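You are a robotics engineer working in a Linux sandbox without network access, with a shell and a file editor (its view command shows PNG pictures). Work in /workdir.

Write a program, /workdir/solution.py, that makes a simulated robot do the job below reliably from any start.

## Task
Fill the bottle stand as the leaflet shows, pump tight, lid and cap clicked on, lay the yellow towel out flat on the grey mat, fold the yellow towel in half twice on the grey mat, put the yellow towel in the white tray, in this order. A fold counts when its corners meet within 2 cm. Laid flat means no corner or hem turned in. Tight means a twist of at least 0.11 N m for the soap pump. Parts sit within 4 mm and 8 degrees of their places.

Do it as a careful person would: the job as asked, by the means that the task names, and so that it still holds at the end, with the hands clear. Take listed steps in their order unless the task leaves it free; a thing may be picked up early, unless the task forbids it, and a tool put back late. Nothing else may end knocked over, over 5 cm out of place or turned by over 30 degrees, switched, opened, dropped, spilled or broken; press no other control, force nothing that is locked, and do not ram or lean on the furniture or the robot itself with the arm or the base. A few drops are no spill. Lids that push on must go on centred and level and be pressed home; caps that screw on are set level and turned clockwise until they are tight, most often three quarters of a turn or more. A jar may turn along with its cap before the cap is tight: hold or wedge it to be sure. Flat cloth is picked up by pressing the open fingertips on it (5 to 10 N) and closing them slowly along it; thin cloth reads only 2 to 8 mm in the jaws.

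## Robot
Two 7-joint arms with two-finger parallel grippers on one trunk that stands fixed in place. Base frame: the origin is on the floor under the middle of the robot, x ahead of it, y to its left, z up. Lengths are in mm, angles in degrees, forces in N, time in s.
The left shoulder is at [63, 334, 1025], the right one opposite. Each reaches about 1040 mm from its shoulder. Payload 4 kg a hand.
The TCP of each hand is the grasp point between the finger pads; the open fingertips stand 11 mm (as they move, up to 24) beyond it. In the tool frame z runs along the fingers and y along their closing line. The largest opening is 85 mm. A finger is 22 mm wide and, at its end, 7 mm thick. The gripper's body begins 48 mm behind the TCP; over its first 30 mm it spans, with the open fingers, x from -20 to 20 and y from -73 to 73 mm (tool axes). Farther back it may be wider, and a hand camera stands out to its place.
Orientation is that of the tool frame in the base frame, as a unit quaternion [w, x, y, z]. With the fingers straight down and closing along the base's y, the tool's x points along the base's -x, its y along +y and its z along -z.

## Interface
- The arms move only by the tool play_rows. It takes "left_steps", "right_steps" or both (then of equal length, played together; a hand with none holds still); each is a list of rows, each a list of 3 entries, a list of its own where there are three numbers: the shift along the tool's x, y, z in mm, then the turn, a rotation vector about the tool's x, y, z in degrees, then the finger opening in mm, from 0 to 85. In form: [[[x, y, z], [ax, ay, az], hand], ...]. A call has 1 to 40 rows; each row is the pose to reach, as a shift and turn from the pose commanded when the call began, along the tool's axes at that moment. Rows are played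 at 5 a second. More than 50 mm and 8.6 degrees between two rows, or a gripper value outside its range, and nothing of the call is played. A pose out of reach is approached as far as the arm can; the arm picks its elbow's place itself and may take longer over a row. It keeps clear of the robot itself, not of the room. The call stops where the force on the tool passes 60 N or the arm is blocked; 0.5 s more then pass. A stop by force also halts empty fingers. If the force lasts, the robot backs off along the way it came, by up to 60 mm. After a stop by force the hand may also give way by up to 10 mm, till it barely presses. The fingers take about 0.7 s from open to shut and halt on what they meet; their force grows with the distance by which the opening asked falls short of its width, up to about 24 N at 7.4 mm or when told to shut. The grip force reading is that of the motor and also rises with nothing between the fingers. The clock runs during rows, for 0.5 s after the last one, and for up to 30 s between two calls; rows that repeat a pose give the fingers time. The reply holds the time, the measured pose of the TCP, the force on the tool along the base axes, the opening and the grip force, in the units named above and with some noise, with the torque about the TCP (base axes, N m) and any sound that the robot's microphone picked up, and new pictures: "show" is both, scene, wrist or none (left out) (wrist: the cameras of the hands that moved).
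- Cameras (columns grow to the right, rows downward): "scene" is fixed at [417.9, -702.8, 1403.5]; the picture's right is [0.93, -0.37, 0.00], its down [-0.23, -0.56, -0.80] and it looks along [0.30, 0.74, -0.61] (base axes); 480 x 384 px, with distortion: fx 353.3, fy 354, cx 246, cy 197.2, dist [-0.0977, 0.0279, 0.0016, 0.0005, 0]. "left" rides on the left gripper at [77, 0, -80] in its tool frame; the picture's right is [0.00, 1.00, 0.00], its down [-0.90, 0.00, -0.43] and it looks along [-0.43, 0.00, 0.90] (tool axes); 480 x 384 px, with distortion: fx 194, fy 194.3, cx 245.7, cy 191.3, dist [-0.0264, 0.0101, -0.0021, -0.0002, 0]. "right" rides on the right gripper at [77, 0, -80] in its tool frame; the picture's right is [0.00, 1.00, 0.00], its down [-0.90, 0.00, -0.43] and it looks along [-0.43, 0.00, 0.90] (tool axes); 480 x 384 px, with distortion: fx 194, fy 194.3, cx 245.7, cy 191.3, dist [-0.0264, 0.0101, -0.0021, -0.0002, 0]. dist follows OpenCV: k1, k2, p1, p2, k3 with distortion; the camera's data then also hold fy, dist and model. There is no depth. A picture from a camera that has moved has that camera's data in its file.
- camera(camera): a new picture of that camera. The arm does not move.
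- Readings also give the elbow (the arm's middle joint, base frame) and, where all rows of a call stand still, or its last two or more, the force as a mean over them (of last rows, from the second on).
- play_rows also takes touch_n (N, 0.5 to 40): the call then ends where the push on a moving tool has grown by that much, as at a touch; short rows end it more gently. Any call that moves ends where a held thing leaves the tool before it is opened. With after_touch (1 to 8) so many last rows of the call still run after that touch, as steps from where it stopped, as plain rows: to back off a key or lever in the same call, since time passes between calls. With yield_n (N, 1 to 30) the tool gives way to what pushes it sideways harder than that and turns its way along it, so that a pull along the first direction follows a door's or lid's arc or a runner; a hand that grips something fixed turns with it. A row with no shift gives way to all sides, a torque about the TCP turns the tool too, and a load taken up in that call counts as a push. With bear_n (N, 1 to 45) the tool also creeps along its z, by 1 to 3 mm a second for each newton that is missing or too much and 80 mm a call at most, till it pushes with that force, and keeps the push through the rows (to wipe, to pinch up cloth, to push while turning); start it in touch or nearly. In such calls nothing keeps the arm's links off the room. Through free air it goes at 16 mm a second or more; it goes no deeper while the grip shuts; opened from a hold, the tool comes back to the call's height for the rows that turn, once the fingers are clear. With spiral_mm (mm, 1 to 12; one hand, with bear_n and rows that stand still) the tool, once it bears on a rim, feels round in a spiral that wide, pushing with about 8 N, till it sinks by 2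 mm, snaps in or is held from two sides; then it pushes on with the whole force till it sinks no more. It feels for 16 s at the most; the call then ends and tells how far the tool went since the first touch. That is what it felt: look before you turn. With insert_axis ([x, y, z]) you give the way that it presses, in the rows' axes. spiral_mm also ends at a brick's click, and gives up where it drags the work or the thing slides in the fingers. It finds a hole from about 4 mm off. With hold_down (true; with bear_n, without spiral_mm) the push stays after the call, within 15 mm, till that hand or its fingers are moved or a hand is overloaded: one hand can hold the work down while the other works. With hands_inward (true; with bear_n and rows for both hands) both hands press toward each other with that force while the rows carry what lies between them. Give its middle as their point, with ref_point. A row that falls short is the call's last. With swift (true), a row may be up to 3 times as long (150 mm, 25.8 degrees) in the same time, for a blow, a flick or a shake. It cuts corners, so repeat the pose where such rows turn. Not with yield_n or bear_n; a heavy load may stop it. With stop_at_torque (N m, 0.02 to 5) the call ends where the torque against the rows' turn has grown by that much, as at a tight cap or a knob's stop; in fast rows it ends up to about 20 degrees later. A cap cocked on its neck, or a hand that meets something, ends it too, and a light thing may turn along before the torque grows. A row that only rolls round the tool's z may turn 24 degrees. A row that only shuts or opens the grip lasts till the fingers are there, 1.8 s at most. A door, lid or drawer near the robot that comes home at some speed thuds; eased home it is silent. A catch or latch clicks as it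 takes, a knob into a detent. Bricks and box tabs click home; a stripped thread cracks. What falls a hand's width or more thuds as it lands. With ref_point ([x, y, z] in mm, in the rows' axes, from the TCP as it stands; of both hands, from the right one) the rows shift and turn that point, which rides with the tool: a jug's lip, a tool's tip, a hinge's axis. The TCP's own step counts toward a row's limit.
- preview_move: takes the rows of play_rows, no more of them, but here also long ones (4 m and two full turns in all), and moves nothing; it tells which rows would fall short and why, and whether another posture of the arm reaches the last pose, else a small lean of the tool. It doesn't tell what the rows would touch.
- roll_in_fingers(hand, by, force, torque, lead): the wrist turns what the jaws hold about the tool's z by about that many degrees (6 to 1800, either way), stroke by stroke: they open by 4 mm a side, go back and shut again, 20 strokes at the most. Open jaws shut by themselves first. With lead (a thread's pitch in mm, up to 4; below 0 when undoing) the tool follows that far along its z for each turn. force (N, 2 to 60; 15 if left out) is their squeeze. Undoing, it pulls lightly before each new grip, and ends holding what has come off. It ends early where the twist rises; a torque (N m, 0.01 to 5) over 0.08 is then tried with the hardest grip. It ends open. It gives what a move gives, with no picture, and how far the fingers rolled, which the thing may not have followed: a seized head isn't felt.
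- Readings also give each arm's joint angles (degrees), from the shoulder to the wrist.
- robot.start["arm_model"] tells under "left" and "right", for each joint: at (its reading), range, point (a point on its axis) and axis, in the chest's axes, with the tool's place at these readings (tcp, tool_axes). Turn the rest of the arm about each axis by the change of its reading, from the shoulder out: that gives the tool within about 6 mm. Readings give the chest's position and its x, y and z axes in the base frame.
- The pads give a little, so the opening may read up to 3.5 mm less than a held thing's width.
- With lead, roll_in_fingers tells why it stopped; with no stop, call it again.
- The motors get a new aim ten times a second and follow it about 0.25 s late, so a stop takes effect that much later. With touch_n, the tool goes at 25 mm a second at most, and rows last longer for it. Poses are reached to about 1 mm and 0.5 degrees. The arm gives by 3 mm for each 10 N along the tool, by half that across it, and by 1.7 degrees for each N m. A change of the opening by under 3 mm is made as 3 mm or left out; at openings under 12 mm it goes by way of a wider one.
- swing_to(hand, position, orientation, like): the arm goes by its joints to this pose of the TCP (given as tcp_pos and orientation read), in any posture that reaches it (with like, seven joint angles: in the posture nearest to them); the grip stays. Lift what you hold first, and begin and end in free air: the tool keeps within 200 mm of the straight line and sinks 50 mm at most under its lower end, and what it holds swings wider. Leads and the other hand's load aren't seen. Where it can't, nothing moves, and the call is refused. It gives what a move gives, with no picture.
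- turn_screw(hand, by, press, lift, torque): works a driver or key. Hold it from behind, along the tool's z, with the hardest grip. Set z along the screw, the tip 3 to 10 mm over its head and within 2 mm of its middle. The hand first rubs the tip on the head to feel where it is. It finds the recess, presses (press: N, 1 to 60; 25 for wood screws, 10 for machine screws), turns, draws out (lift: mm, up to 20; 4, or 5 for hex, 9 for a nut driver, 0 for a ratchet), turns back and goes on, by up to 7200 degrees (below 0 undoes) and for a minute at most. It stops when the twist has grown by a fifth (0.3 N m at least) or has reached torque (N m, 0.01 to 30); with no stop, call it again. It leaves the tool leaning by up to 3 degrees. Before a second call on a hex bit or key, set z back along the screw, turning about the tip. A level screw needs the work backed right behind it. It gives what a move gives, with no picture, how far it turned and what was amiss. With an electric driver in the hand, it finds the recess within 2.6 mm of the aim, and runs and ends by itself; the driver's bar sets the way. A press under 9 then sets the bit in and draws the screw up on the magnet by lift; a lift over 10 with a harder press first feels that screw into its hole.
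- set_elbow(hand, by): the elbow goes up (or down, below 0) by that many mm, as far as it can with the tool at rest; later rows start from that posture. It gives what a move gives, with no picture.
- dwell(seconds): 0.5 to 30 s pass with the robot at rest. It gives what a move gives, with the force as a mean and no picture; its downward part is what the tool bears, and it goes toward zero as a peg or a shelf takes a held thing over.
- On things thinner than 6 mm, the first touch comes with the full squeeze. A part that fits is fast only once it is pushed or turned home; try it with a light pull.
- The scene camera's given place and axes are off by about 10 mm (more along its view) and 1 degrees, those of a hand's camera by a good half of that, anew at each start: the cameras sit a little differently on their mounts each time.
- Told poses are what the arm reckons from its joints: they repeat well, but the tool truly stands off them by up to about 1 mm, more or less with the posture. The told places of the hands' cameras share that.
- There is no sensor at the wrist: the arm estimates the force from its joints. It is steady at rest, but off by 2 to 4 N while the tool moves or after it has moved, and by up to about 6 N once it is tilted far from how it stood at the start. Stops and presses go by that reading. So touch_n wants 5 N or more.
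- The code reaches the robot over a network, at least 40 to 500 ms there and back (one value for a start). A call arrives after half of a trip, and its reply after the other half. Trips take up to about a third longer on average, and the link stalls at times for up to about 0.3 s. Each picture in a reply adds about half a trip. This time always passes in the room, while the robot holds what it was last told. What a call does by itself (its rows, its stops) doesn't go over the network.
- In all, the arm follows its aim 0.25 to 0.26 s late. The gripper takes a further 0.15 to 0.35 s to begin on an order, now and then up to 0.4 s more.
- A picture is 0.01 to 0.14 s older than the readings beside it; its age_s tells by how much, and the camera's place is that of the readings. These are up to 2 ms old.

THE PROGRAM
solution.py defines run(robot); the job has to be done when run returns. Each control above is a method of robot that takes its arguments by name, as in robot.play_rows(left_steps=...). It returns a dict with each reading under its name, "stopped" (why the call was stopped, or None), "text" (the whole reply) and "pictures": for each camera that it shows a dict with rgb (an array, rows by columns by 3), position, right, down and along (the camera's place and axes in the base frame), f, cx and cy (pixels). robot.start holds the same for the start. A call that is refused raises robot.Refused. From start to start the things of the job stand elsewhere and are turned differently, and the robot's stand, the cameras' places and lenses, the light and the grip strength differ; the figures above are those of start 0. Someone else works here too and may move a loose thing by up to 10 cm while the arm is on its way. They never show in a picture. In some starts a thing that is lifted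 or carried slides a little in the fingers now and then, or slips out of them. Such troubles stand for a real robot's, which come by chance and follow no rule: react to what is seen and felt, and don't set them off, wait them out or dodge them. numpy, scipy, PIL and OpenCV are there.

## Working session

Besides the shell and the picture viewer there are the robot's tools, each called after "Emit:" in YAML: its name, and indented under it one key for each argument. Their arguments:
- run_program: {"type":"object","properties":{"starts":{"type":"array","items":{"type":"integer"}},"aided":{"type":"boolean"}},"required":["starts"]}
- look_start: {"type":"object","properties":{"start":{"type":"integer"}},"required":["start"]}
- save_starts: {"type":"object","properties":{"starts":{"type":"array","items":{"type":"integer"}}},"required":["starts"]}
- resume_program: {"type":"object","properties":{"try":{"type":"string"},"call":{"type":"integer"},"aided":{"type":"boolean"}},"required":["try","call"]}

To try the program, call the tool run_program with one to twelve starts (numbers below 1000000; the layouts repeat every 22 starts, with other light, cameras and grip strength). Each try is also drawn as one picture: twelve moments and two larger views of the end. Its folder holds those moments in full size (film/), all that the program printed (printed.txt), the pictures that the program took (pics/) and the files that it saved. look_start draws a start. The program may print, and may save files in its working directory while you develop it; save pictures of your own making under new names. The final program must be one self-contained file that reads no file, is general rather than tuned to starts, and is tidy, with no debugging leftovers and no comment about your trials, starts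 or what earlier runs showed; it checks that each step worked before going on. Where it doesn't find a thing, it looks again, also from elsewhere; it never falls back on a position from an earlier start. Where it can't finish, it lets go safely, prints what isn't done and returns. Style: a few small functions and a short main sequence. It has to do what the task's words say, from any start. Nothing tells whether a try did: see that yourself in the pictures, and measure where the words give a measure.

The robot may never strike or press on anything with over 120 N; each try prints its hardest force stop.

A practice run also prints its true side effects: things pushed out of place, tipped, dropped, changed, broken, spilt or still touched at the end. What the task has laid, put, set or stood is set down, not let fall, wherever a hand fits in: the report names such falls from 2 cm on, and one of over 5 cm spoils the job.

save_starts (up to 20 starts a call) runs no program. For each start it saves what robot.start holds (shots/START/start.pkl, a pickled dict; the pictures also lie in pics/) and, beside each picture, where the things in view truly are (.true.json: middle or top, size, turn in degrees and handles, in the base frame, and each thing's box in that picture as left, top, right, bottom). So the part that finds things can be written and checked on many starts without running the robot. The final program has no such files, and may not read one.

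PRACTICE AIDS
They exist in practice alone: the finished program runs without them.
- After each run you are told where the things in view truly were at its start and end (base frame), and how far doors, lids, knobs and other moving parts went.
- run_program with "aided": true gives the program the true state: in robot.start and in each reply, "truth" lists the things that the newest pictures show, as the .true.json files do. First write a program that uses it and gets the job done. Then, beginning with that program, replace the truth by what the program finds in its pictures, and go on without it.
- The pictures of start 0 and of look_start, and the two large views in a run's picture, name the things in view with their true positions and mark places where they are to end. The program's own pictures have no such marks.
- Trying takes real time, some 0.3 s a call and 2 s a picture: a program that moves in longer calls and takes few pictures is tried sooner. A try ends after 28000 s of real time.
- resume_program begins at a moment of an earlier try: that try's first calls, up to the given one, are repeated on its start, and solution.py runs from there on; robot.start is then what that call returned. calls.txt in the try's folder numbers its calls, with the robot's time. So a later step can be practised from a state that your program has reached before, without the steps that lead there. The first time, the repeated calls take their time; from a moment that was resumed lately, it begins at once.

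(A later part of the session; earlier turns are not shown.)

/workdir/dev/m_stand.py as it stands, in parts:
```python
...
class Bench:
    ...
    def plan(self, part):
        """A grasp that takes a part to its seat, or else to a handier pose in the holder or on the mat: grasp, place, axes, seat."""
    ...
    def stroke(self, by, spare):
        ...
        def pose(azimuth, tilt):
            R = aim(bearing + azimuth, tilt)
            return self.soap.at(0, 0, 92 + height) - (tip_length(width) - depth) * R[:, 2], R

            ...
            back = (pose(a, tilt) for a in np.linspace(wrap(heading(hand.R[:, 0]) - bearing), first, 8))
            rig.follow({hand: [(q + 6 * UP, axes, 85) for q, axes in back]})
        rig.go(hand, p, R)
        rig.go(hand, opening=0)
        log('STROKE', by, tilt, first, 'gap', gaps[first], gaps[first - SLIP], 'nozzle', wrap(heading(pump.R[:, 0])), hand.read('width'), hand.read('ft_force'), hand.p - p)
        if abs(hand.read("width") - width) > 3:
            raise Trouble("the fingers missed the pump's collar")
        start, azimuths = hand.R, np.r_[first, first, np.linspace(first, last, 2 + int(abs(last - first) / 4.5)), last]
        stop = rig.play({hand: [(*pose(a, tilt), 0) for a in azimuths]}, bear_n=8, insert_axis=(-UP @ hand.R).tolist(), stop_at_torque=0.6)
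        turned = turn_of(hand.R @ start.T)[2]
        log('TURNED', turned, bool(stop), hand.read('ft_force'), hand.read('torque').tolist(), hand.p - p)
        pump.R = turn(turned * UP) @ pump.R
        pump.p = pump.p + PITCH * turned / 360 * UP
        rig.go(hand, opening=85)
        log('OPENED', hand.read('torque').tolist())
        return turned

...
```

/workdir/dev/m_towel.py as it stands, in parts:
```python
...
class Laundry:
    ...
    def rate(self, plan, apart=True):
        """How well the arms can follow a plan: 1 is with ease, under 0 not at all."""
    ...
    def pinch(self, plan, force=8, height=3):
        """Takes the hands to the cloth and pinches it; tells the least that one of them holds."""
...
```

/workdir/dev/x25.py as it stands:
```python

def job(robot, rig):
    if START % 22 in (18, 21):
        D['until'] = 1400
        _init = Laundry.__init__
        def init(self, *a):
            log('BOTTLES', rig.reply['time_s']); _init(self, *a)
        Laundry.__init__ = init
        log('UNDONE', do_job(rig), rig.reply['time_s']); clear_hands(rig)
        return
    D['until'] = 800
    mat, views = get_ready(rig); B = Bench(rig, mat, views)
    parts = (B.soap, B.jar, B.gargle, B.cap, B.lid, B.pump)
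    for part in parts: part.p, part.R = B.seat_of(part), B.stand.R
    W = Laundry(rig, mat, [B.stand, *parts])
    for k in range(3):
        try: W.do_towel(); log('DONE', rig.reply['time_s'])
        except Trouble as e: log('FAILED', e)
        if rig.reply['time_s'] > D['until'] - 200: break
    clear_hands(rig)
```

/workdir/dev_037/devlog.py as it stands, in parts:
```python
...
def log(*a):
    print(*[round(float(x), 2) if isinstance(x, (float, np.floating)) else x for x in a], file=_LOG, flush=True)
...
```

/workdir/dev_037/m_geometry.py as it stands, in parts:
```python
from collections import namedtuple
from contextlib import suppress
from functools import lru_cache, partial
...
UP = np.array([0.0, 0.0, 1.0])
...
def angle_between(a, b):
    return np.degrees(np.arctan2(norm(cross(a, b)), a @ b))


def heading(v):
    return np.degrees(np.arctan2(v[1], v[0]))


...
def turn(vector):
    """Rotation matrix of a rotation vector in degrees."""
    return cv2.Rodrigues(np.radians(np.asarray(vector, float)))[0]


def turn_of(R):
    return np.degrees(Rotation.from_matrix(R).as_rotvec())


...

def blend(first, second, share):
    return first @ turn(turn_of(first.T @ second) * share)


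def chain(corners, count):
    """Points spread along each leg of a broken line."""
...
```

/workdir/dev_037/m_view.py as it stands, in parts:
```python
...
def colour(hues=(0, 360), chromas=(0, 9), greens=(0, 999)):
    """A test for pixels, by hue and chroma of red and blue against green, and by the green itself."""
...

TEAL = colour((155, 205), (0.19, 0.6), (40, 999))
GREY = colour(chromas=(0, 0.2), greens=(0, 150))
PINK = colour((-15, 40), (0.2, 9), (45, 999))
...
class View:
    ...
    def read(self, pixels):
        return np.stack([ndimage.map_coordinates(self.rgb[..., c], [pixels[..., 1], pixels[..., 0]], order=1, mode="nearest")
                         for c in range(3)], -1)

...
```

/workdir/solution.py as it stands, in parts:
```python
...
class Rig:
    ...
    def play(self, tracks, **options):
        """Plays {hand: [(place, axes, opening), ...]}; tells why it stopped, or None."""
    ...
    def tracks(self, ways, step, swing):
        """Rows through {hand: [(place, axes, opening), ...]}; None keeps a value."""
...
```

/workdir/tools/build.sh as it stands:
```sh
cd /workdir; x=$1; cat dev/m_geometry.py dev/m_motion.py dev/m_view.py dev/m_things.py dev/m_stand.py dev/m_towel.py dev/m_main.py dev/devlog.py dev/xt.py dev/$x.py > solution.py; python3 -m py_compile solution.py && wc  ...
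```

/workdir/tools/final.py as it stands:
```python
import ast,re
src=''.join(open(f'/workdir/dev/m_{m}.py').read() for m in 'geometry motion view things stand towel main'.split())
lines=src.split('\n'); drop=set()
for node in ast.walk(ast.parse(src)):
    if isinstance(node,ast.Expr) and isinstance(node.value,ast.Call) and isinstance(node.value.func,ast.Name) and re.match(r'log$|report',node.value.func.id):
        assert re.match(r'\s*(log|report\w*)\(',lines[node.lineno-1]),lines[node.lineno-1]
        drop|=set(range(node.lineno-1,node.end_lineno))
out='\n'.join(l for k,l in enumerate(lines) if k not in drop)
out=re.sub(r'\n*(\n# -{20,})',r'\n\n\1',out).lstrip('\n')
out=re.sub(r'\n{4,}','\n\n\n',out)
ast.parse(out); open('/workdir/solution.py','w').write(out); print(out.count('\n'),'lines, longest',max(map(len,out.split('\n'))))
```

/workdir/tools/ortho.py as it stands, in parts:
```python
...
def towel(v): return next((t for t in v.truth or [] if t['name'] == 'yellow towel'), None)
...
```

```bash
cd /workdir; sed -n 381,770p dev/m_towel.py
```

```text
        self.rig.follow({hand: [(p, R, 0) for p, R in way] for hand, way in ways.items()}, step=28)
        log('HELD', {hand.name: (float(hand.read("width")), hand.read("ft_force").tolist()) for hand in ways})
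        if min(hand.read("width") for hand in ways) < 1.5:
            raise Trouble("the towel has slipped out of the fingers")

    def release(self, plan, opening, away=0 * UP):
        """Opens the fingers, low over the table, and draws them off the cloth; raised hands first go back."""
        if min(hand.p[2] for hand in plan) > self.top + 70:
            back = {hand: [(*way[0], None), (at_height(way[0][0], self.top + 60), None, None)] for hand, (_, way) in plan.items()}
            self.rig.play(self.rig.tracks(back, 28.0, 7.0))
        self.rig.play({hand: [(hand.p + abs(hand.R[2, 1]) * opening / 2 * UP, hand.R, opening)] * 5 for hand in plan})
        if len(plan) > 1 and away.any():
            self.rig.play({hand: [(hand.p + share * 23 * away, hand.R, opening + share * 46) for share in (0.33, 0.67, 1, 1, 1, 1)] for hand in plan})
            return self.withdraw(plan, away, ((6, 20), (12, 45), (12, 70)))
        self.withdraw(plan, away)

    def withdraw(self, hands, away=0 * UP, steps=((15, 2), (35, 7), (45, 35), (45, 70))):
        ways = {hand: [hand.p + run * away + rise * UP for run, rise in steps] for hand in hands}
        self.rig.play(self.rig.tracks({hand: [(p, hand.within_reach(p, hand.R), None) for p in way] for hand, way in ways.items()}, 40.0, 7.0))

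    # Laying out

    def lay_plan(self, edge, way, hands, doubled):
        """Lifts the towel by both ends of an edge and lays it down so that it reaches out that way from the hands."""
        start, twist = frame(edge.ends.mean(0), heading(edge.inward)), wrap(heading(way) - heading(edge.inward))
        down = descent(self.spot.p - SIDE / 2 * way, way, SIDE - 30, 30)
        steps = [(start.p + (down[0] - start.p) * (0.25, 0.25, 0.4), 0.2), (start.p + (down[0] - start.p) * (0.6, 0.6, 0.8), 0.6),
                 *((p, 1) for p in down)]

        @lru_cache(None)
        def part(number, side):
            hand, aside, azimuth = hands[number], start.local(edge.ends[number])[1], heading(edge.inward) + side
            across, sideways, along = abs(side) == 90, doubled and side % 180 == 0, -np.sign(aside) * start.R[:, 1]
            depth, inset = (34, 16) if across else (24, 40) if sideways else (26, 26)
            held = np.array([depth, aside - np.sign(aside) * inset, 0])
            if across:
                pinch = pinch_across(hand, start.place(held), edge.inward, side, most=-3 * doubled)
            elif sideways:
                pinch = pinch_across(hand, start.place(held), along, azimuth - heading(along), 50, most=-2.7)
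            else:
                pinch = pinch_at(hand, start.place(held), azimuth)
            plan = {hand: (pinch, held_way(hand, [(p + turn(share * twist * UP) @ start.R @ held, aim(azimuth + share * twist)) for p, share in steps]))}
            return plan if self.rate(plan, False) > 0.03 else None

        cost = {90: 0.5 * doubled, -90: 0.5 * doubled + 0.1, -45: 1, 135: 1.1, 45: 2, -135: 2.1, 0: 2.6 * (not doubled), 180: 2.6 * (not doubled) + 0.1}
        for sides in sorted(product(cost, repeat=2), key=lambda sides: cost[sides[0]] + cost[sides[1]]):
            parts = part(0, sides[0]), part(1, -sides[1])
            if all(parts) and self.rate({**parts[0], **parts[1]}) > 0.03:
                return {**parts[0], **parts[1]}
        return None

    def drag_plan(self, corner, hand, aside, deeper, peel):
        """Draws the towel by a corner across the mat, lifting it clear first where it lies in the way."""
        end, way = self.spot.at(-122, 122 * self.side), self.spot.R @ unit([1, -self.side, 0])
        point, twist = corner.p + (36 + deeper) * corner.inward, wrap(heading(way) - heading(corner.inward))
        pinch = pinch_across(hand, point + 14 * corner.inward, corner.inward, aside, 56) if peel else pinch_at(hand, point, hand.bearing(point) + aside, 48)
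        if (point - end) @ way < 250 or abs(twist) > 80:
            return {hand: (pinch, hung_way(hand, pinch, descent(end, way, 390, 0), 0))}
        steps = [(point + 30 * UP, 0), (point + (end - point) * 0.4 + 105 * UP, 7), (end + 8 * way + 45 * UP, 11), (end - 8 * way + 25 * UP, 11), (end + 9 * UP, 11)]
        return {hand: (pinch, held_way(hand, [(p, aim(heading(pinch.axes[:, 0]) + turned)) for p, turned in steps]))}

    def choices(self, cloth, known, peel):
        """Ways to open the towel out: their worth, the places that they take hold of, the slack between those, and how to plan them."""
        on_mat = abs(self.mat.local(cloth.middle)[:2]).max() < 230
        for edge, azimuth in product(known + cloth.edges() if on_mat else [], range(0, 360, 90)):
            way = self.spot.R @ toward(azimuth)
            twist, first = angle_between(way, edge.inward), cross(UP, unit(way + edge.inward))
            hands = sorted(self.rig.hands, key=lambda hand: -hand.shoulder @ first)
            if twist < 105:
                yield 1 + edge.score - twist / 600 + 0.1 * way @ self.spot.R[:, 0], edge.ends, edge.slack, partial(self.lay_plan, edge, way, hands, peel)
        for corner, hand, aside, deeper in product(cloth.corners, self.rig.hands, (0, 45, -45, 90, -90), (0, 12, 24, 36)):
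            toward_mat = 0 if on_mat else 0.4 * corner.inward @ self.spot.R @ unit([1, -self.side, 0])
            worth = corner.score + toward_mat - abs(aside) / 600 - deeper / 150 - norm(corner.p - hand.shoulder) / 4000
            yield worth, [corner.p], 0, partial(self.drag_plan, corner, hand, aside, deeper, False)
            if peel and abs(aside) == 90 and not deeper:
                yield worth + 0.4, [corner.p], 0, partial(self.drag_plan, corner, hand, aside, deeper, True)

    def lay(self, plan, slack):
        """Lifts the pinched edge, draws it taut, lets it stop swinging and lays the towel down."""
        self.carry({hand: way[:3] for hand, (_, way) in plan.items()})
        first, second = plan
        apart, slack = level(first.p - second.p), np.clip(slack + 3, 0, 45)
        taut = {hand: [(hand.p + side * slack / 2 * apart, None, 0)] + [(None, None, 0)] * 4 for hand, side in zip(plan, (1, -1))}
        stop = self.rig.play(self.rig.tracks(taut, 3.0, 7.0), touch_n=5)
        log('STRETCH', slack, bool(stop), [(hand.p - way[2][0]).round().tolist() for hand, (_, way) in plan.items()], [hand.read("ft_force").tolist() for hand in plan])
        self.carry({hand: [(p + ((hand.p - way[2][0]) @ apart) * apart, R) for p, R in way[3:]] for hand, (_, way) in plan.items()})

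    def lift_flap(self, slant):
        """Takes the upper layers of the twice folded towel by their free edge and lays it out halved; tells if it had hold."""
        quarter, plans = self.cloth.bounds(self.quarter), []
        inward = level(quarter[3] - quarter[0])
        for hand, side, azimuth in product(self.rig.hands, (90, -90), range(0, 360, 90)):
            way, pinch = self.spot.R @ toward(azimuth), pinch_across(hand, quarter[:2].mean(0) + 42 * inward, inward, side, 52, most=slant)
            twist = wrap(heading(way) - heading(inward))
            plan = {hand: (pinch, hung_way(hand, pinch, descent(self.spot.p - 115 * way, way, 265, 20), twist))}
            own = turn(twist * UP) @ level(quarter[0] - quarter[1])
            laid = np.array([self.spot.p + 75 * across * own + 150 * along * way for across, along in ((1, -1), (1, 1), (-1, 1), (-1, -1))])
            plans.append((self.rate(plan) - 0.1 * own @ self.spot.R[:, 0] - abs(twist) / 3000, plan, laid))
        worth, plan, laid = max(plans, key=itemgetter(0))
        log('PLAN unfold', worth, self.rate(plan), [h.name for h in plan], [c[:2].round().tolist() for c in laid[:2]])
        held = 0
        with suppress(Trouble):
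            held = self.pinch(plan, 6, 16)
            if held > ONE_LAYER:
                self.half, self.quarter, self.where = laid, halved(laid[[1, 2, 3, 0]]), self.spot.p
                self.carry({hand: way for hand, (_, way) in plan.items()})
        self.release(plan, 44)
        return held > ONE_LAYER

    def unfold(self):
        """Looks at the towel and undoes its second fold, if it has one."""
        slant = -3.5
        for _ in range(4):
            if self.see().area > 0.35 * AREA or self.quarter is None:
                return
            slant += -0.7 if self.lift_flap(slant) else 1.2
        self.see()

    def open_out(self, cloth, known, liked, spurned, peel):
        """Does the best of the moves that open the towel out; gives the places where the hands let go of it, if it worked, and took it."""
        def rank(choice):
            return sum(worth * (norm(p - q) < 60) for p in choice[1] for worth, places in ((0.3, spurned), (-0.5, liked)) for q in places) - choice[0]

        for worth, places, slack, make in sorted(self.choices(cloth, known, peel), key=rank):
            plan = make()
            if plan and self.rate(plan) > 0.03:
                break
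        else:
            raise Trouble("no corner of the towel is within reach")
        log('PLAN', 'lay' if len(plan) > 1 else 'drag', worth, self.rate(plan), [p[:2].round().tolist() for p in places],
            [(h.name, round(heading(pinch.axes[:, 0])), bool(pinch.sweep.any()), way[-1][0].round().tolist()) for h, (pinch, way) in plan.items()])
        ends = []
        try:
            self.grab(plan, ONE_LAYER if peel else 9)
            self.where = self.spot.p
            if len(plan) > 1:
                self.lay(plan, slack)
            else:
                self.carry({hand: way for hand, (_, way) in plan.items()})
            ends = [at_height(way[-1][0], self.top) for _, way in plan.values()]
        except Trouble as trouble:
            print(f"Trying again: {trouble}.")
            log('TROUBLE', trouble)
        self.release(plan, 44)
        return ends, list(places)

    def flatten(self):
        """Lays the towel out on the mat till all of it is seen to lie flat there, handy for folding; gives its corners."""
        self.unfold()
        spurned, ends, area, stuck = [], [], 0, False
        for attempt in range(24):
            cloth = self.see() if attempt else self.cloth
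            doubled, liked = self.half is not None and 0.38 < cloth.area / AREA < 0.62, ()
            known, self.half, self.quarter = [free_edge(cloth.bounds(self.half))] if doubled else [], None, None
            quad, short = cloth.sides()
            if quad is not None:
                skew = norm(quad[0] - quad[2]) - norm(quad[1] - quad[3])
                if short.max() < 13 + attempt / 2 and abs(skew) < 45 and abs(self.mat.local(quad)[:, :2]).max() < 193 + attempt:
                    ways = [np.roll(quad[::step], k, 0) for k, step in product(range(4), (1, -1))]
                    worth, quad = max(((self.first_fold(turned)[0], turned) for turned in ways), key=itemgetter(0))
                    if worth > -0.1 - 0.04 * attempt:
                        return quad
                    log('UNHANDY', worth)
                elif short.max() > 13 and area > 0.94 * cloth.area:
                    liked = quad[[short.argmax() - 1, short.argmax()]]
            if ends and cloth.area < area + 3000 and not doubled:
                spurned, stuck = spurned[-4:] + ends, stuck or cloth.area < 0.77 * AREA
            elif ends:
                spurned = []
            ends, places = self.open_out(cloth, known, liked, spurned, doubled or stuck and cloth.area < 0.77 * AREA)
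            area, spurned = cloth.area * bool(ends), spurned if ends else spurned[-8:] + places + places
            if doubled and len(ends) > 1 and attempt < 3:
                self.half = np.array([*ends, *(p + 150 * level(self.spot.p - np.mean(ends, 0)) for p in ends[::-1])])
        raise Trouble("the towel does not lie flat")

    # Folding

    def fold_plans(self, hand, start, end, depth, apex, opening, thick, first, slant):
        """Ways for a hand to pinch across the edge at the start and to lay that edge down at the end, the fingers turning with it."""
        way = level(end - start)
        for side in 90, -90:
            pinch = pinch_across(hand, start + depth * way, way, side, opening, thick, first)
            upright = aim(heading(way) + side, np.degrees(np.arcsin(pinch.axes[2, 0])))
            axes = [lean(heading(way), first - share * (first + slant)) @ upright for share in (0, 0.25, 0.6, 0.9, 1)]
            held = pinch.point + pinch.sweep
            goal = held + end - start - (2 * depth - slant / 8) * way
            across = hand.within_reach(goal + 30 * UP, axes[-1])[:, 0]
            yield pinch, held_way(hand, zip(arc(held, goal - 28 * bool(thick) * across[2] * abs(across[2]) * level(across), apex), axes))

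    def first_fold(self, quad, offsets=(0 * UP, 0 * UP)):
        """The best plan that lays the first two corners on the other two, each off by its offset, and its worth."""
        a, b, c, d = quad
        inset, way = 16 * level(b - a), level(c + d - a - b)
        plans = [dict(zip(self.rig.hands, pair)) for pair in product(*(
            list(self.fold_plans(hand, start + side * inset, end + side * inset + offset + 14 * UP, 34, 90, 44, 0, 0, 0))
            for hand, start, end, side, offset in zip(self.rig.hands, (a, b), (d, c), (1, -1), offsets)))]
        return max(((self.rate(plan) * (1.2 + 0.2 * way @ self.spot.R[:, 0]), plan) for plan in plans), key=itemgetter(0))

    def second_fold(self, half):
        """The best plan that lays the first corner of the halved towel on the second, and its worth."""
        a, b, c, d = half
        inset = 72 * level(c + d - a - b)
        plans = [(first + slant / 2, {hand: part}) for hand, first, slant in product(self.rig.hands, (30, 21, 13), (15, 0))
                 for part in self.fold_plans(hand, a + inset, b + inset + 22 * UP, 43, 100, 57, 8.5, first, slant)]
        return max(((self.rate(plan) * (slant / 38) ** 2 * (1 - abs(pinch.axes[2, 0])) ** 3, plan)
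                    for slant, plan in plans for pinch, _ in plan.values()), key=itemgetter(0))

    def fold(self, plan, least, opening, height):
        hand, (pinch, _) = next(iter(plan.items()))
        log('PLAN fold', self.rate(plan), heading(pinch.sweep), [(h.name, round(heading(p.axes[:, 0])), round(angle_between(p.axes[:, 2], -UP)), p.most, round(angle_between(w[-1][1][:, 2], -UP))) for h, (p, w) in plan.items()])
        try:
            if self.pinch(plan, 8, height) < least:
                raise Trouble("the fingers missed a layer of the towel")
            self.carry({hand: way for hand, (_, way) in plan.items()})
        finally:
            self.release(plan, opening, level(pinch.sweep) * (norm(hand.p - pinch.point) > 100))

    def fold_once(self):
        """Lays the towel out and folds it with both hands; gives the corners that should now bound it, the next to be moved first.

        The top layer is set off toward the other corner: it lies inside the second fold, where its way round is shorter.
        """
        quad = self.flatten()
        for k in 3, 2, 0, 1:
            hand = self.rig.hands[k in (1, 2)]
            quad[k] = self.close_corner(hand if hand.mount.any() else self.rig.other(hand), quad[k])
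        order = max(([0, 1, 2, 3], [1, 0, 3, 2]), key=lambda order: self.second_fold(halved(quad)[order])[0])
        half = halved(quad)[order]
        offsets = self.aims.T @ np.array([level(half[0] - half[3]), level(half[1] - half[0])])
        report_before(self, self.aims)
        self.fold(self.first_fold(quad, offsets[order[:2]])[1], 2.7, 24, 3)
        self.half, self.where = half, half.mean(0)
        return half

    def halves(self, half):
        """Looks at the halved towel: the corners that bound it, the lower layer's two, and how far the top layer's lie ahead and aside."""
        cloth = self.see(8)
        if not 0.45 < cloth.area / AREA < 0.6:
            raise Trouble("the towel does not lie halved")
        seen, axes = cloth.bounds(half), np.array([level(half[0] - half[3]), level(half[1] - half[0])])
        layers = [self.layers(seen, k, 10, HALVED_INSET) for k in (0, 1)]
        hidden = half[:2] + np.array([(-2.5, -1), (8, -0.5)]) @ axes
        lower = np.array([next((p for p in peeping if norm((p - guess)[:2]) < 12), guess) for (_, peeping), guess in zip(layers, hidden)])
        ahead, aside = ((np.array([top for top, _ in layers]) - lower) @ axes.T).T
        excess = 2 * (norm(seen[:2] - seen[:1:-1]) - norm(half[:2] - half[:1:-1]))
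        return seen, lower, np.where((excess > 12) & (ahead > 0), np.maximum(ahead, excess), ahead), aside

    def halve(self):
        """Folds the towel once, and anew till its corners meet; gives the corners for the second fold and the two that it will cover."""
        for attempt in range(7):
            try:
                half = self.fold_once()
                seen, lower, ahead, aside = self.halves(half)
                report_half(self, half, seen, ahead, aside)
                self.aims -= np.clip([ahead, aside] - OVERLAY, -8, 8) * [[0.25], [0.5]]
                self.demand(np.hypot(ahead, aside).max() < 19, "the corners of the first fold do not meet")
                if attempt < 4 and self.time_left() > 200 and not promising(ahead, aside, attempt):
                    raise Trouble("the first fold leaves too little play for the second")
                axes = np.array([level(half[0] - half[3]), level(half[1] - half[0])])
                goal = lower[1] + ((ahead[1] - ahead[0]) / 2 + 1.5, aside.mean() - 8) @ axes
                return np.array([lower[0], goal, *seen[2:]]), [lower[1], lower[1] + (ahead[1] + 1.5, aside[1] + 1) @ axes]
            except Trouble as trouble:
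                print(f"Trying again: {trouble}.")
                log('TROUBLE', trouble)
        raise Trouble("the first fold does not come out right")

    def fold_twice(self, limit):
        """Folds the towel once with both hands and again with one."""
        half, covered = self.halve()
        half[:, 2] = self.top + 8
        report_before(self, 0)
        self.fold(self.second_fold(half)[1], 6, 28, 6)
        self.half = None
        self.follow(halved(half[[0, 3, 2, 1]]))
        self.check_corners(limit, covered)

    def follow(self, quarter):
        """Finds the twice folded towel about where these corners should bound it; the first is its own."""
        self.quarter, self.where = quarter, at_height(quarter.mean(0), self.top)
        cloth = self.see(14, 280)
        if not 0.15 < cloth.area / AREA < 0.33:
            raise Trouble("the towel does not lie folded")
        self.quarter = cloth.bounds(quarter)
        self.demand(cdist(self.quarter[:, :2], cloth.ring[:, :2]).min(1).max() < 20, "a corner of the folded towel is turned in")

    def check_corners(self, limit, covered=()):
        top, lower = self.layers(self.quarter, 0, 16, FOLDED_INSET)
        corners = np.array([top, *lower, *covered])[:, :2]
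        report_quarter(self, [top, *lower, *covered])
        self.demand(cdist(corners, corners).max() < limit, "the corners of the second fold do not meet")

    # Putting away

    def slide(self, goal, twist):
        """Presses on the folded towel and slides it to a place, turning it; where it can, the way round that eases the top layer outward."""
        quarter, plans = self.quarter, []
        middle, sense = at_height(quarter.mean(0), self.top + 10), np.sign(cross(quarter[0] - quarter[1], quarter[0] - quarter[3])[2])
        for hand, azimuth, angle in product(self.rig.hands, range(0, 360, 30), [a for a in twist + np.array([-360, 0, 360]) if abs(a) < 220]):
            steps = [(middle + (at_height(goal, middle[2]) - middle) * min(1, 1.4 * share), aim(azimuth + angle * share ** 1.3))
                     for share in np.linspace(0, 1, 7)[1:]]
            way = [(tips_at(p, R, 70), R) for p, R in ((p, hand.within_reach(p + 40 * UP, R)) for p, R in steps)]
            plan = {hand: (pinch_at(hand, middle, azimuth, 70), way)}
            plans.append((self.rate(plan) - max(abs(R[2, 1]) for _, R in way) + 0.1 * sense * np.sign(angle), plan, angle))
        _, plan, angle = max(plans, key=itemgetter(0))
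        (hand, (pinch, way)), = plan.items()
        log('PLAN slide', self.rate(plan), hand.name, round(heading(pinch.axes[:, 0])), round(angle_between(pinch.axes[:, 2], -UP)), round(angle), sense, [round(angle_between(R[:, 2], -UP)) for _, R in way])
        self.stow(self.rig.other(hand))
        self.rig.fly(hand, tips_at(pinch.point + 50 * UP, pinch.axes, 70), pinch.axes, 70, self.top + 170)
        self.rig.go(hand, tips_at(pinch.point + 8 * UP, pinch.axes, 70), step=15)
        self.rig.press(hand, 7)
        sunk = hand.p[2] - tips_at(pinch.point, pinch.axes, 70)[2]
        rows = self.rig.tracks({hand: [(p + sunk * UP, R, None) for p, R in way + way[-1:]]}, 20.0, 7.0)
        self.rig.play(rows, bear_n=7, insert_axis=(-UP @ hand.R).tolist())
        self.withdraw(plan)
        self.follow(goal + (quarter - quarter.mean(0)) @ turn(0.87 * angle * UP).T)

    def handle(self):
        """Where to take the folded towel, near the corner where all its layers join, and the way to pull it."""
        _, crease_end, heart, spine_end = self.quarter
        point = at_height(heart + 42 * (level(spine_end - heart) + level(crease_end - heart)), self.top + 7)
        return point, level(point - self.quarter.mean(0))

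    def line_up(self):
        """Slides the folded towel to the side of the mat, its handle toward the tray."""
        goal = self.mat.at(40, -70 * self.side)
        for attempt in range(3):
            self.find_tray()
            twist = wrap(heading(self.tray.p - goal) - heading(self.handle()[1]))
            if attempt == 2 or abs(twist) < 20 and norm((self.quarter.mean(0) - goal)[:2]) < 45:
                return
            self.slide(goal, twist)
            report_quarter(self, None)

    def lift_plans(self):
        """Plans that take the folded towel by its handle and trail it over the rim along a diagonal of the tray, each with its twist."""
        point, pull = self.handle()
        diagonal = max((self.tray.R @ toward(azimuth) for azimuth in range(45, 360, 90)), key=lambda way: way @ (self.tray.p - point))
        end = at_height(self.tray.p + ((point - self.quarter.mean(0)) @ pull + 4) * diagonal, self.top + 7)
        course = min((trailed(point, pull, end, turn(beyond * UP) @ diagonal) for beyond in range(-30, 31, 10)),
                     key=lambda course: abs(wrap(heading(pull) + course[-1][1] - heading(diagonal))))
        for hand, side in product(self.rig.hands, (0, 180)):
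            steps = [(p + min(90, 15 + norm(p - point), 0.9 * norm(p - end)) * UP, aim(heading(pull) + side + twist)) for p, twist in course]
            yield {hand: (pinch_at(hand, point, heading(pull) + side, 85), held_way(hand, steps))}, course[-1][1]

    def put_away(self):
        """Lays the folded towel in the tray."""
        for _ in range(3):
            self.line_up()
            plan, twist = max(self.lift_plans(), key=lambda found: self.rate(found[0]))
            (hand, (pinch, way)), = plan.items()
            log('PLAN tray', self.rate(plan), hand.name, round(heading(pinch.axes[:, 0])), round(angle_between(pinch.axes[:, 2], -UP)), round(twist), way[-1][0].round().tolist())
            if self.pinch(plan, 10, 10) > 3:
                break
            self.release(plan, 85)
            self.follow(self.quarter)
        else:
            raise Trouble("the fingers missed the folded towel")
        try:
            self.carry({hand: way})
            self.rig.press(hand, 6)
            self.rig.play({hand: [(hand.p, hand.R, 85)] * 7}, bear_n=6, insert_axis=(-UP @ hand.R).tolist())
            self.withdraw(plan)
        except Trouble:
            self.release(plan, 85)
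            raise
        self.follow(self.tray.p + (self.quarter - self.quarter.mean(0)) @ turn(twist * UP).T)
        self.find_tray()
        if abs(self.tray.local(self.quarter)[:, :2]).max() > 113:
            raise Trouble("the towel does not lie inside the tray")

    def do_towel(self):
        """Folds the towel and puts it away, all over again where its corners are seen not to meet."""
        for attempt in range(9):
            self.flaws, limit = [], min(20, 19 + attempt / 4)
            try:
                self.fold_twice(limit + 1.5)
                self.put_away()
                self.check_corners(limit)
                break
            except Trouble as trouble:
                self.flaws = [str(trouble)]
                print(f"Trying again: {trouble}.")
                log('TROUBLE', trouble); report_pass(self)
        if self.flaws:
            raise Trouble(self.flaws[0])
```

```bash
cd /workdir; grep -n "blend\|TEAL" -r tools dev/m_*.py dev/devlog.py dev/x24.py dev/x25.py | head; python3 - <<'E'
import re
def sub(f,a,b,n=1):
    s=open(f).read(); assert s.count(a)>=1,(f,a); open(f,'w').write(s.replace(a,b))
g='dev/m_geometry.py'
sub(g,'from collections import namedtuple\n','''"""Fills the bottle stand, closes its bottles, then lays out, folds and puts away the towel.

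The hands' cameras are calibrated on the grey mat. Things are found by fitting the outlines of simple models to the
pictures, the towel by its outline on a map. Every step is checked by sight, feel or sound and is done again if it failed.
Lengths are in mm, angles in degrees.
"""
from collections import namedtuple
''')
sub(g,'''def blend(first, second, share):
    return first @ turn(turn_of(first.T @ second) * share)


''','')
sub('dev/m_view.py','TEAL = colour((155, 205), (0.19, 0.6), (40, 999))\n','')
s='dev/m_stand.py'
sub(s,'stop = rig.play({hand: [(*pose(a, tilt), 0) for a in azimuths]}','rig.play({hand: [(*pose(a, tilt), 0) for a in azimuths]}')
sub(s,"log('TURNED', turned, bool(stop), ","log('TURNED', turned, ")
t='dev/m_towel.py'
sub(t,'stop = self.rig.play(self.rig.tracks(taut','self.rig.play(self.rig.tracks(taut')
sub(t,"log('STRETCH', slack, bool(stop), ","log('STRETCH', slack, ")
sub(t,'worth, plan, laid = max(plans','_, plan, laid = max(plans')
sub(t,"log('PLAN unfold', worth, ","log('PLAN unfold', 0, ")
sub(t,"""            (hand, (pinch, way)), = plan.items()
            log('PLAN tray', self.rate(plan), hand.name, round(heading(pinch.axes[:, 0])), round(angle_between(pinch.axes[:, 2], -UP)),""","""            (hand, (_, way)), = plan.items()
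            log('PLAN tray', self.rate(plan), hand.name, round(heading(plan[hand][0].axes[:, 0])), round(angle_between(plan[hand][0].axes[:, 2], -UP)),""")
sub(t,"for worth, places, slack, make in sorted","for _, places, slack, make in sorted")
sub(t,"'lay' if len(plan) > 1 else 'drag', worth, ","'lay' if len(plan) > 1 else 'drag', 0, ")
E
python3 tools/final.py; awk 'length>136{print FILENAME": "FNR": "length": "$0}' solution.py
```

```text
dev/m_geometry.py:94:def blend(first, second, share):
dev/m_view.py:16:TEAL = colour((155, 205), (0.19, 0.6), (40, 999))
1992 lines, longest 165
solution.py: 361: 137:         if not hand.twisted() and all(hand.ease(q, hand.within_reach(q, axes), 30) > 0 for q, axes in map(at, np.linspace(0.1, 0.9, 9))):
solution.py: 783: 138:         ways = [aim(azimuth, tilt) for azimuth in range(0, 360, 90 if part.sides == 4 else 15) for tilt in (0, 10, 20, 32, -10, -20, -32)]
solution.py: 787: 142:         ways = [aim(azimuth + 90 + 90 * side, side * tilt) for side in (1, -1) for tilt in (0, 15, 30, 45, 52, 60, 68, 80, 90, 100, 115, 130)]
solution.py: 940: 143:         column = np.concatenate([points - back * R[:, 2] + up * UP for back, up in ((0, 0), (18, 0), (RUN_IN, 0), (RUN_IN, 25), (RUN_IN, 55))])
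solution.py: 966: 143:         usable = np.array([number == 0 and not (part is self.pump and own.hides(place + axes @ self.hand.camera, np.array([-83 * UP]), 0.0)[0])
solution.py: 968: 142:         seated = np.array([np.where(usable, self.rates(part, holds, place_of(seat) + 5 * UP, R, seat.entry + 5), -1) for seat, R, _ in goals])
solution.py: 1025: 141:         heights = [next((z for z in hand.p[2] + np.arange(6, 300, 8) if clear(at_height(q, z), axes)), hand.p[2] + 300) for q, axes in poses]
solution.py: 1122: 142:         poses = [(top - tip_length(0) * R[:, 2], R) for R in (aim(azimuth, tilt) for azimuth in range(0, 360, 15) for tilt in (0, 5, 10, 20))]
solution.py: 1154: 144:         gaps = {a: min(spare, Body(finger_solids(width), *pose(a, tilt)).gap(pump.place(NOZZLE))) for a in range(-STROKE - SLIP, STROKE + 1, 2)}
solution.py: 1190: 141:         """Sets the pump on with its nozzle to the front, where the thread ends too, and screws it down till its collar slips in the grip."""
solution.py: 1234: 144:         cloth = cv2.morphologyEx((self.yellow | hems).astype(np.uint8), cv2.MORPH_CLOSE, cv2.getStructuringElement(cv2.MORPH_ELLIPSE, (11, 11)))
solution.py: 1274: 146:                 stripes = slope[self.cells(piece[8:-8] + np.arange(9, 26, 2)[:, None, None] * inward)] * np.exp(-1j * np.radians(heading(inward)))
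solution.py: 1276: 140:                 corners = [next((corner for corner in self.corners if norm(corner.p - p) < 18), Corner(p, 0, 0, 0)) for p in piece[[0, -1]]]
solution.py: 1312: 137:     """The top layer's corner in a close view, and the corners of lower layers that peep out; the two ways run inward along its edges."""
solution.py: 1411: 137:     steps = [(start + (down[0] - start) * (share, share, share ** 0.6), share) for share in (0.15, 0.4, 0.7, 1)] + [(p, 1) for p in down]
solution.py: 1509: 157:         poses = {hand: [(tips_at(at_height(pinch.point, self.top + 3), pinch.axes, pinch.opening), pinch.axes), *way] for hand, (pinch, way) in plan.items()}
solution.py: 1514: 138:                 points = np.concatenate([swept, *(hand_points(p, R, 10 if k else pinch.opening) for k, (p, R) in enumerate(poses[hand]))])
solution.py: 1518: 142:                 scores += [(cdist(*(hand_points(*pose, 44) for pose in pair)).min() - 30) / 60] if norm(pair[0][0] - pair[1][0]) < 400 else []
solution.py: 1533: 139:         rows = [(hand.p + tip(hand.R, start) - tip(R, width), R, width * (width > max(12, pinch.thick))) for R, width in zip(axes, widths)]
solution.py: 1538: 148:         self.rig.follow({hand: [(tips_at(point + height * UP, R, opening), R, None)] for hand, (point, R, opening, *_) in pinches.items()}, step=15)
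solution.py: 1548: 141:         self.stow(*(hand for hand in rig.hands if hand not in plan or len(plan) > 1 and norm(hand.p - plan[rig.other(hand)][0].point) < 350))
solution.py: 1564: 154:                     pinch = pinch._replace(axes=lean(heading(pinch.sweep), slant - pinch.most) @ pinch.axes, most=slant, opening=pinch.opening + 6 * thin)
solution.py: 1585: 150:             self.rig.play({hand: [(hand.p + share * 23 * away, hand.R, opening + share * 46) for share in (0.33, 0.67, 1, 1, 1, 1)] for hand in plan})
solution.py: 1591: 143:         self.rig.play(self.rig.tracks({hand: [(p, hand.within_reach(p, hand.R), None) for p in way] for hand, way in ways.items()}, 40.0, 7.0))
solution.py: 1614: 153:             plan = {hand: (pinch, held_way(hand, [(p + turn(share * twist * UP) @ start.R @ held, aim(azimuth + share * twist)) for p, share in steps]))}
solution.py: 1617: 152:         cost = {90: 0.5 * doubled, -90: 0.5 * doubled + 0.1, -45: 1, 135: 1.1, 45: 2, -135: 2.1, 0: 2.6 * (not doubled), 180: 2.6 * (not doubled) + 0.1}
solution.py: 1628: 156:         pinch = pinch_across(hand, point + 14 * corner.inward, corner.inward, aside, 56) if peel else pinch_at(hand, point, hand.bearing(point) + aside, 48)
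solution.py: 1631: 165:         steps = [(point + 30 * UP, 0), (point + (end - point) * 0.4 + 105 * UP, 7), (end + 8 * way + 45 * UP, 11), (end - 8 * way + 25 * UP, 11), (end + 9 * UP, 11)]
solution.py: 1642: 153:                 yield 1 + edge.score - twist / 600 + 0.1 * way @ self.spot.R[:, 0], edge.ends, edge.slack, partial(self.lay_plan, edge, way, hands, peel)
solution.py: 1664: 139:             way, pinch = self.spot.R @ toward(azimuth), pinch_across(hand, quarter[:2].mean(0) + 42 * inward, inward, side, 52, most=slant)
solution.py: 1668: 140:             laid = np.array([self.spot.p + 75 * across * own + 150 * along * way for across, along in ((1, -1), (1, 1), (-1, 1), (-1, -1))])
solution.py: 1690: 139:         """Does the best of the moves that open the towel out; gives the places where the hands let go of it, if it worked, and took it."""
solution.py: 1692: 150:             return sum(worth * (norm(p - q) < 60) for p in choice[1] for worth, places in ((0.3, spurned), (-0.5, liked)) for q in places) - choice[0]
solution.py: 1754: 137:             yield pinch, held_way(hand, zip(arc(held, goal - 28 * bool(thick) * across[2] * abs(across[2]) * level(across), apex), axes))
solution.py: 1800: 139:         """Looks at the halved towel: the corners that bound it, the lower layer's two, and how far the top layer's lie ahead and aside."""
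solution.py: 1807: 138:         lower = np.array([next((p for p in peeping if norm((p - guess)[:2]) < 12), guess) for (_, peeping), guess in zip(layers, hidden)])
solution.py: 1813: 137:         """Folds the towel once, and anew till its corners meet; gives the corners for the second fold and the two that it will cover."""
solution.py: 1855: 141:         """Presses on the folded towel and slides it to a place, turning it; where it can, the way round that eases the top layer outward."""
solution.py: 1858: 142:         for hand, azimuth, angle in product(self.rig.hands, range(0, 360, 30), [a for a in twist + np.array([-360, 0, 360]) if abs(a) < 220]):
solution.py: 1893: 137:         """Plans that take the folded towel by its handle and trail it over the rim along a diagonal of the tray, each with its twist."""
solution.py: 1900: 141:             steps = [(p + min(90, 15 + norm(p - point), 0.9 * norm(p - end)) * UP, aim(heading(pull) + side + twist)) for p, twist in course]
```

```bash
cd /workdir; cat tools/plantest.py | head -80; cat tools/build.sh; cat dev/x24.py dev/devlog.py
```

```text
import sys,time,types; sys.path.insert(0,'/workdir/tools')
from ortho import *
ns['log']=lambda *a: print('   ',*a) if a[0][:4] in('PLAN','TROU','UNHA') else None
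for k in 'seen before half quarter tray pass'.split(): ns['report_'+k]=lambda *a: None
globals().update(ns)
def setup(n,dx=0,dy=0):
    s,T=shot(n); rig=Rig(types.SimpleNamespace(start=s))
    mat=frame(T['grey mat']['top'],T['grey mat']['yaw']+90); face_away(mat,90)
    things=make_things(); stand,soap,jar,gargle,cap,lid,pump,holder=things
    stand.p=at_height(mat.at(45,323),740); stand.R=mat.R
    for t,o in ((soap,(0,65,6)),(jar,(0,-2.5,6)),(gargle,(0,-69,6)),(cap,(0,-69,74)),(pump,(0,65,95))): t.p=stand.place(np.array(o,float)); t.R=mat.R
    Laundry.find_tray=lambda s: None; W=Laundry(rig,mat,[stand,soap,jar,gargle,cap,pump]); W.walls.p=W.tray.p=at_height(T['white tray']['top'],740); W.walls.R=W.tray.R=turn(T['white tray']['yaw']*UP)
    def play(tracks,**k):
        for h,t in tracks.items(): h.p,h.R,h.opening=t[-1]
    def fly(h,p,R,o,z): h.p,h.R=p,R
    rig.play,rig.fly=play,fly
    for h in rig.hands: h.read=lambda what: np.float64(6.2) if what=='width' else np.zeros(3); h.mount=np.ones(6)
    W.close_corner=lambda h,c: c
    quad=np.array([W.spot.at(a*146+dx,b*156+dy,3) for a,b in ((-1,-1),(1,-1),(1,1),(-1,1))])
    def see(height=3,above=0):
        W.cloth=types.SimpleNamespace(area=AREA*{3:1,8:.5,14:.25}[height],bounds=lambda q:q,ring=W.quarter,sides=lambda:(quad,np.zeros(4))); return W.cloth
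    W.see=see
    W.layers=lambda q,k,z,i:(q[k]+(12*level(q[1]-q[0]) if z==10 else 0),[q[k]])
    return W,T
if __name__=='__main__':
  for n in (0,18,21,5,3,8,13):
    W,T=setup(n); print('START',n,W.tray.p,T['white tray']['yaw']); t0=time.time()
    half=W.halve(); h0=W.half.copy()
    cl=types.SimpleNamespace(middle=h0.mean(0),edges=lambda:[],corners=[])
    W.open_out(cl,[free_edge(h0)],(),[],True)
    W.fold_twice(99); q=W.quarter.copy(); print('   chir',np.sign(cross(q[0]-q[1],q[0]-q[3])[2]),W.mat.local(q)[:,:2].round().tolist())
    for v in 'C':
        W.quarter=q.copy(); print('  ',v)
        try: W.put_away(); print('    %.1f s'%(time.time()-t0), W.tray.local(W.quarter)[:,:2].round().tolist())
        except Trouble as e: print(e)
    W.lift_flap(-3.5); h0=W.half.copy(); cl.middle=h0.mean(0); W.open_out(cl,[free_edge(h0)],(),[],True)
cd /workdir; x=$1; cat dev/m_geometry.py dev/m_motion.py dev/m_view.py dev/m_things.py dev/m_stand.py dev/m_towel.py dev/m_main.py dev/devlog.py dev/xt.py dev/$x.py > solution.py; python3 -m py_compile solution.py && wc -l solution.py

def job(robot, rig):
    D['until'] = 960
    _init = Laundry.__init__
    def init(self, *a):
        log('BOTTLES', rig.reply['time_s']); _init(self, *a)
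    Laundry.__init__ = init
    log('UNDONE', do_job(rig), rig.reply['time_s']); clear_hands(rig)


# ---- development aids
import os, time, pickle, json, re, traceback
START = int(re.search(r'start(\d+)', os.getcwd()).group(1)) if re.search(r'start(\d+)', os.getcwd()) else -1
_LOG = open('log.txt', 'a') if START >= 0 else None
np.set_printoptions(precision=1, suppress=True, linewidth=200)
def log(*a):
    print(*[round(float(x), 2) if isinstance(x, (float, np.floating)) else x for x in a], file=_LOG, flush=True)
class Spy:
    def __init__(s, robot):
        s._r = robot; s.start = robot.start; s.Refused = robot.Refused; s.n = 0; s.t0 = time.time(); s.last = robot.start; s.truth = robot.start.get('truth'); s.T = {}; s.rig = None
        s.note(s.truth)
    def note(s, truth):
        for t in truth or []: s.T.setdefault(t['name'], {}).update(t)
    def __getattr__(s, name):
        def call(**kw):
            try:
                r = getattr(s._r, name)(**kw)
            except s.Refused as e:
                log('REFUSED', name, e); raise
            s.n += 1
            if 'time_s' in r: s.last = r
            if r.get('truth') is not None: s.truth = r['truth']; s.note(s.truth)
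            hs = [h for h in ('left', 'right') if h + '_steps' in kw or kw.get('hand') == h]
            o = {k: (v if not isinstance(v, list) else np.round(v, 2).tolist()) for k, v in kw.items() if not k.endswith('_steps')}
            msg = f"#{s.n} t={r.get('time_s')} rt={time.time()-s.t0:.0f} {name} {o}"
            if 'time_s' in r:
                for h in hs:
                    msg += f" | {h[0]} n={len(kw.get(h+'_steps',[]))} p={r[h+'_tcp_pos']} w={r[h+'_width']} gf={r[h+'_grip_force']} F={r[h+'_ft_force']} Tz={r[h+'_torque'][2]} q={np.round(r[h+'_joint angles']).astype(int).tolist()}"
            extra = [l for l in r['text'].split('\n') if not re.match(r'(left_|right_|chest|time_s|taken|left joints allow|right joints allow)', l)]
            log(msg, *(['>>', *extra] if extra else []))
            for cam, pic in r['pictures'].items():
                os.makedirs('v', exist_ok=True)
                h = getattr(s.rig, cam, None)
                pickle.dump({'cam': cam, 'pic': pic, 'state': {k: v for k, v in s.last.items() if k not in ('pictures', 'arm_model', 'truth')}, 'truth': r.get('truth'),
                             'mount': h and h.mount, 'gain': h and h.gain}, open(f'v/{s.n:03d}_{cam}.pkl', 'wb'))
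            return r
        return call
    def thing(s, name, key='centre'):
        return next((t for t in s.truth if t['name'] == name and key in t), None)
def report(robot, bench, tag, things=None):
    for t in things or bench.things:
        k = robot.T.get(t.name)
        if k is None or t.p is None: log('TRUTH', tag, t.name, 'missing', t.p, k); continue
        q = t.local(t.points()); c = t.place((q.min(0) + q.max(0)) / 2)
        log('TRUTH', tag, t.name, 'err', c - k['centre'], 'yaw', wrap(heading(t.R[:, 0]) - k['yaw'] - 90), 'true', k['centre'], k['yaw'], k['tilt'])
```

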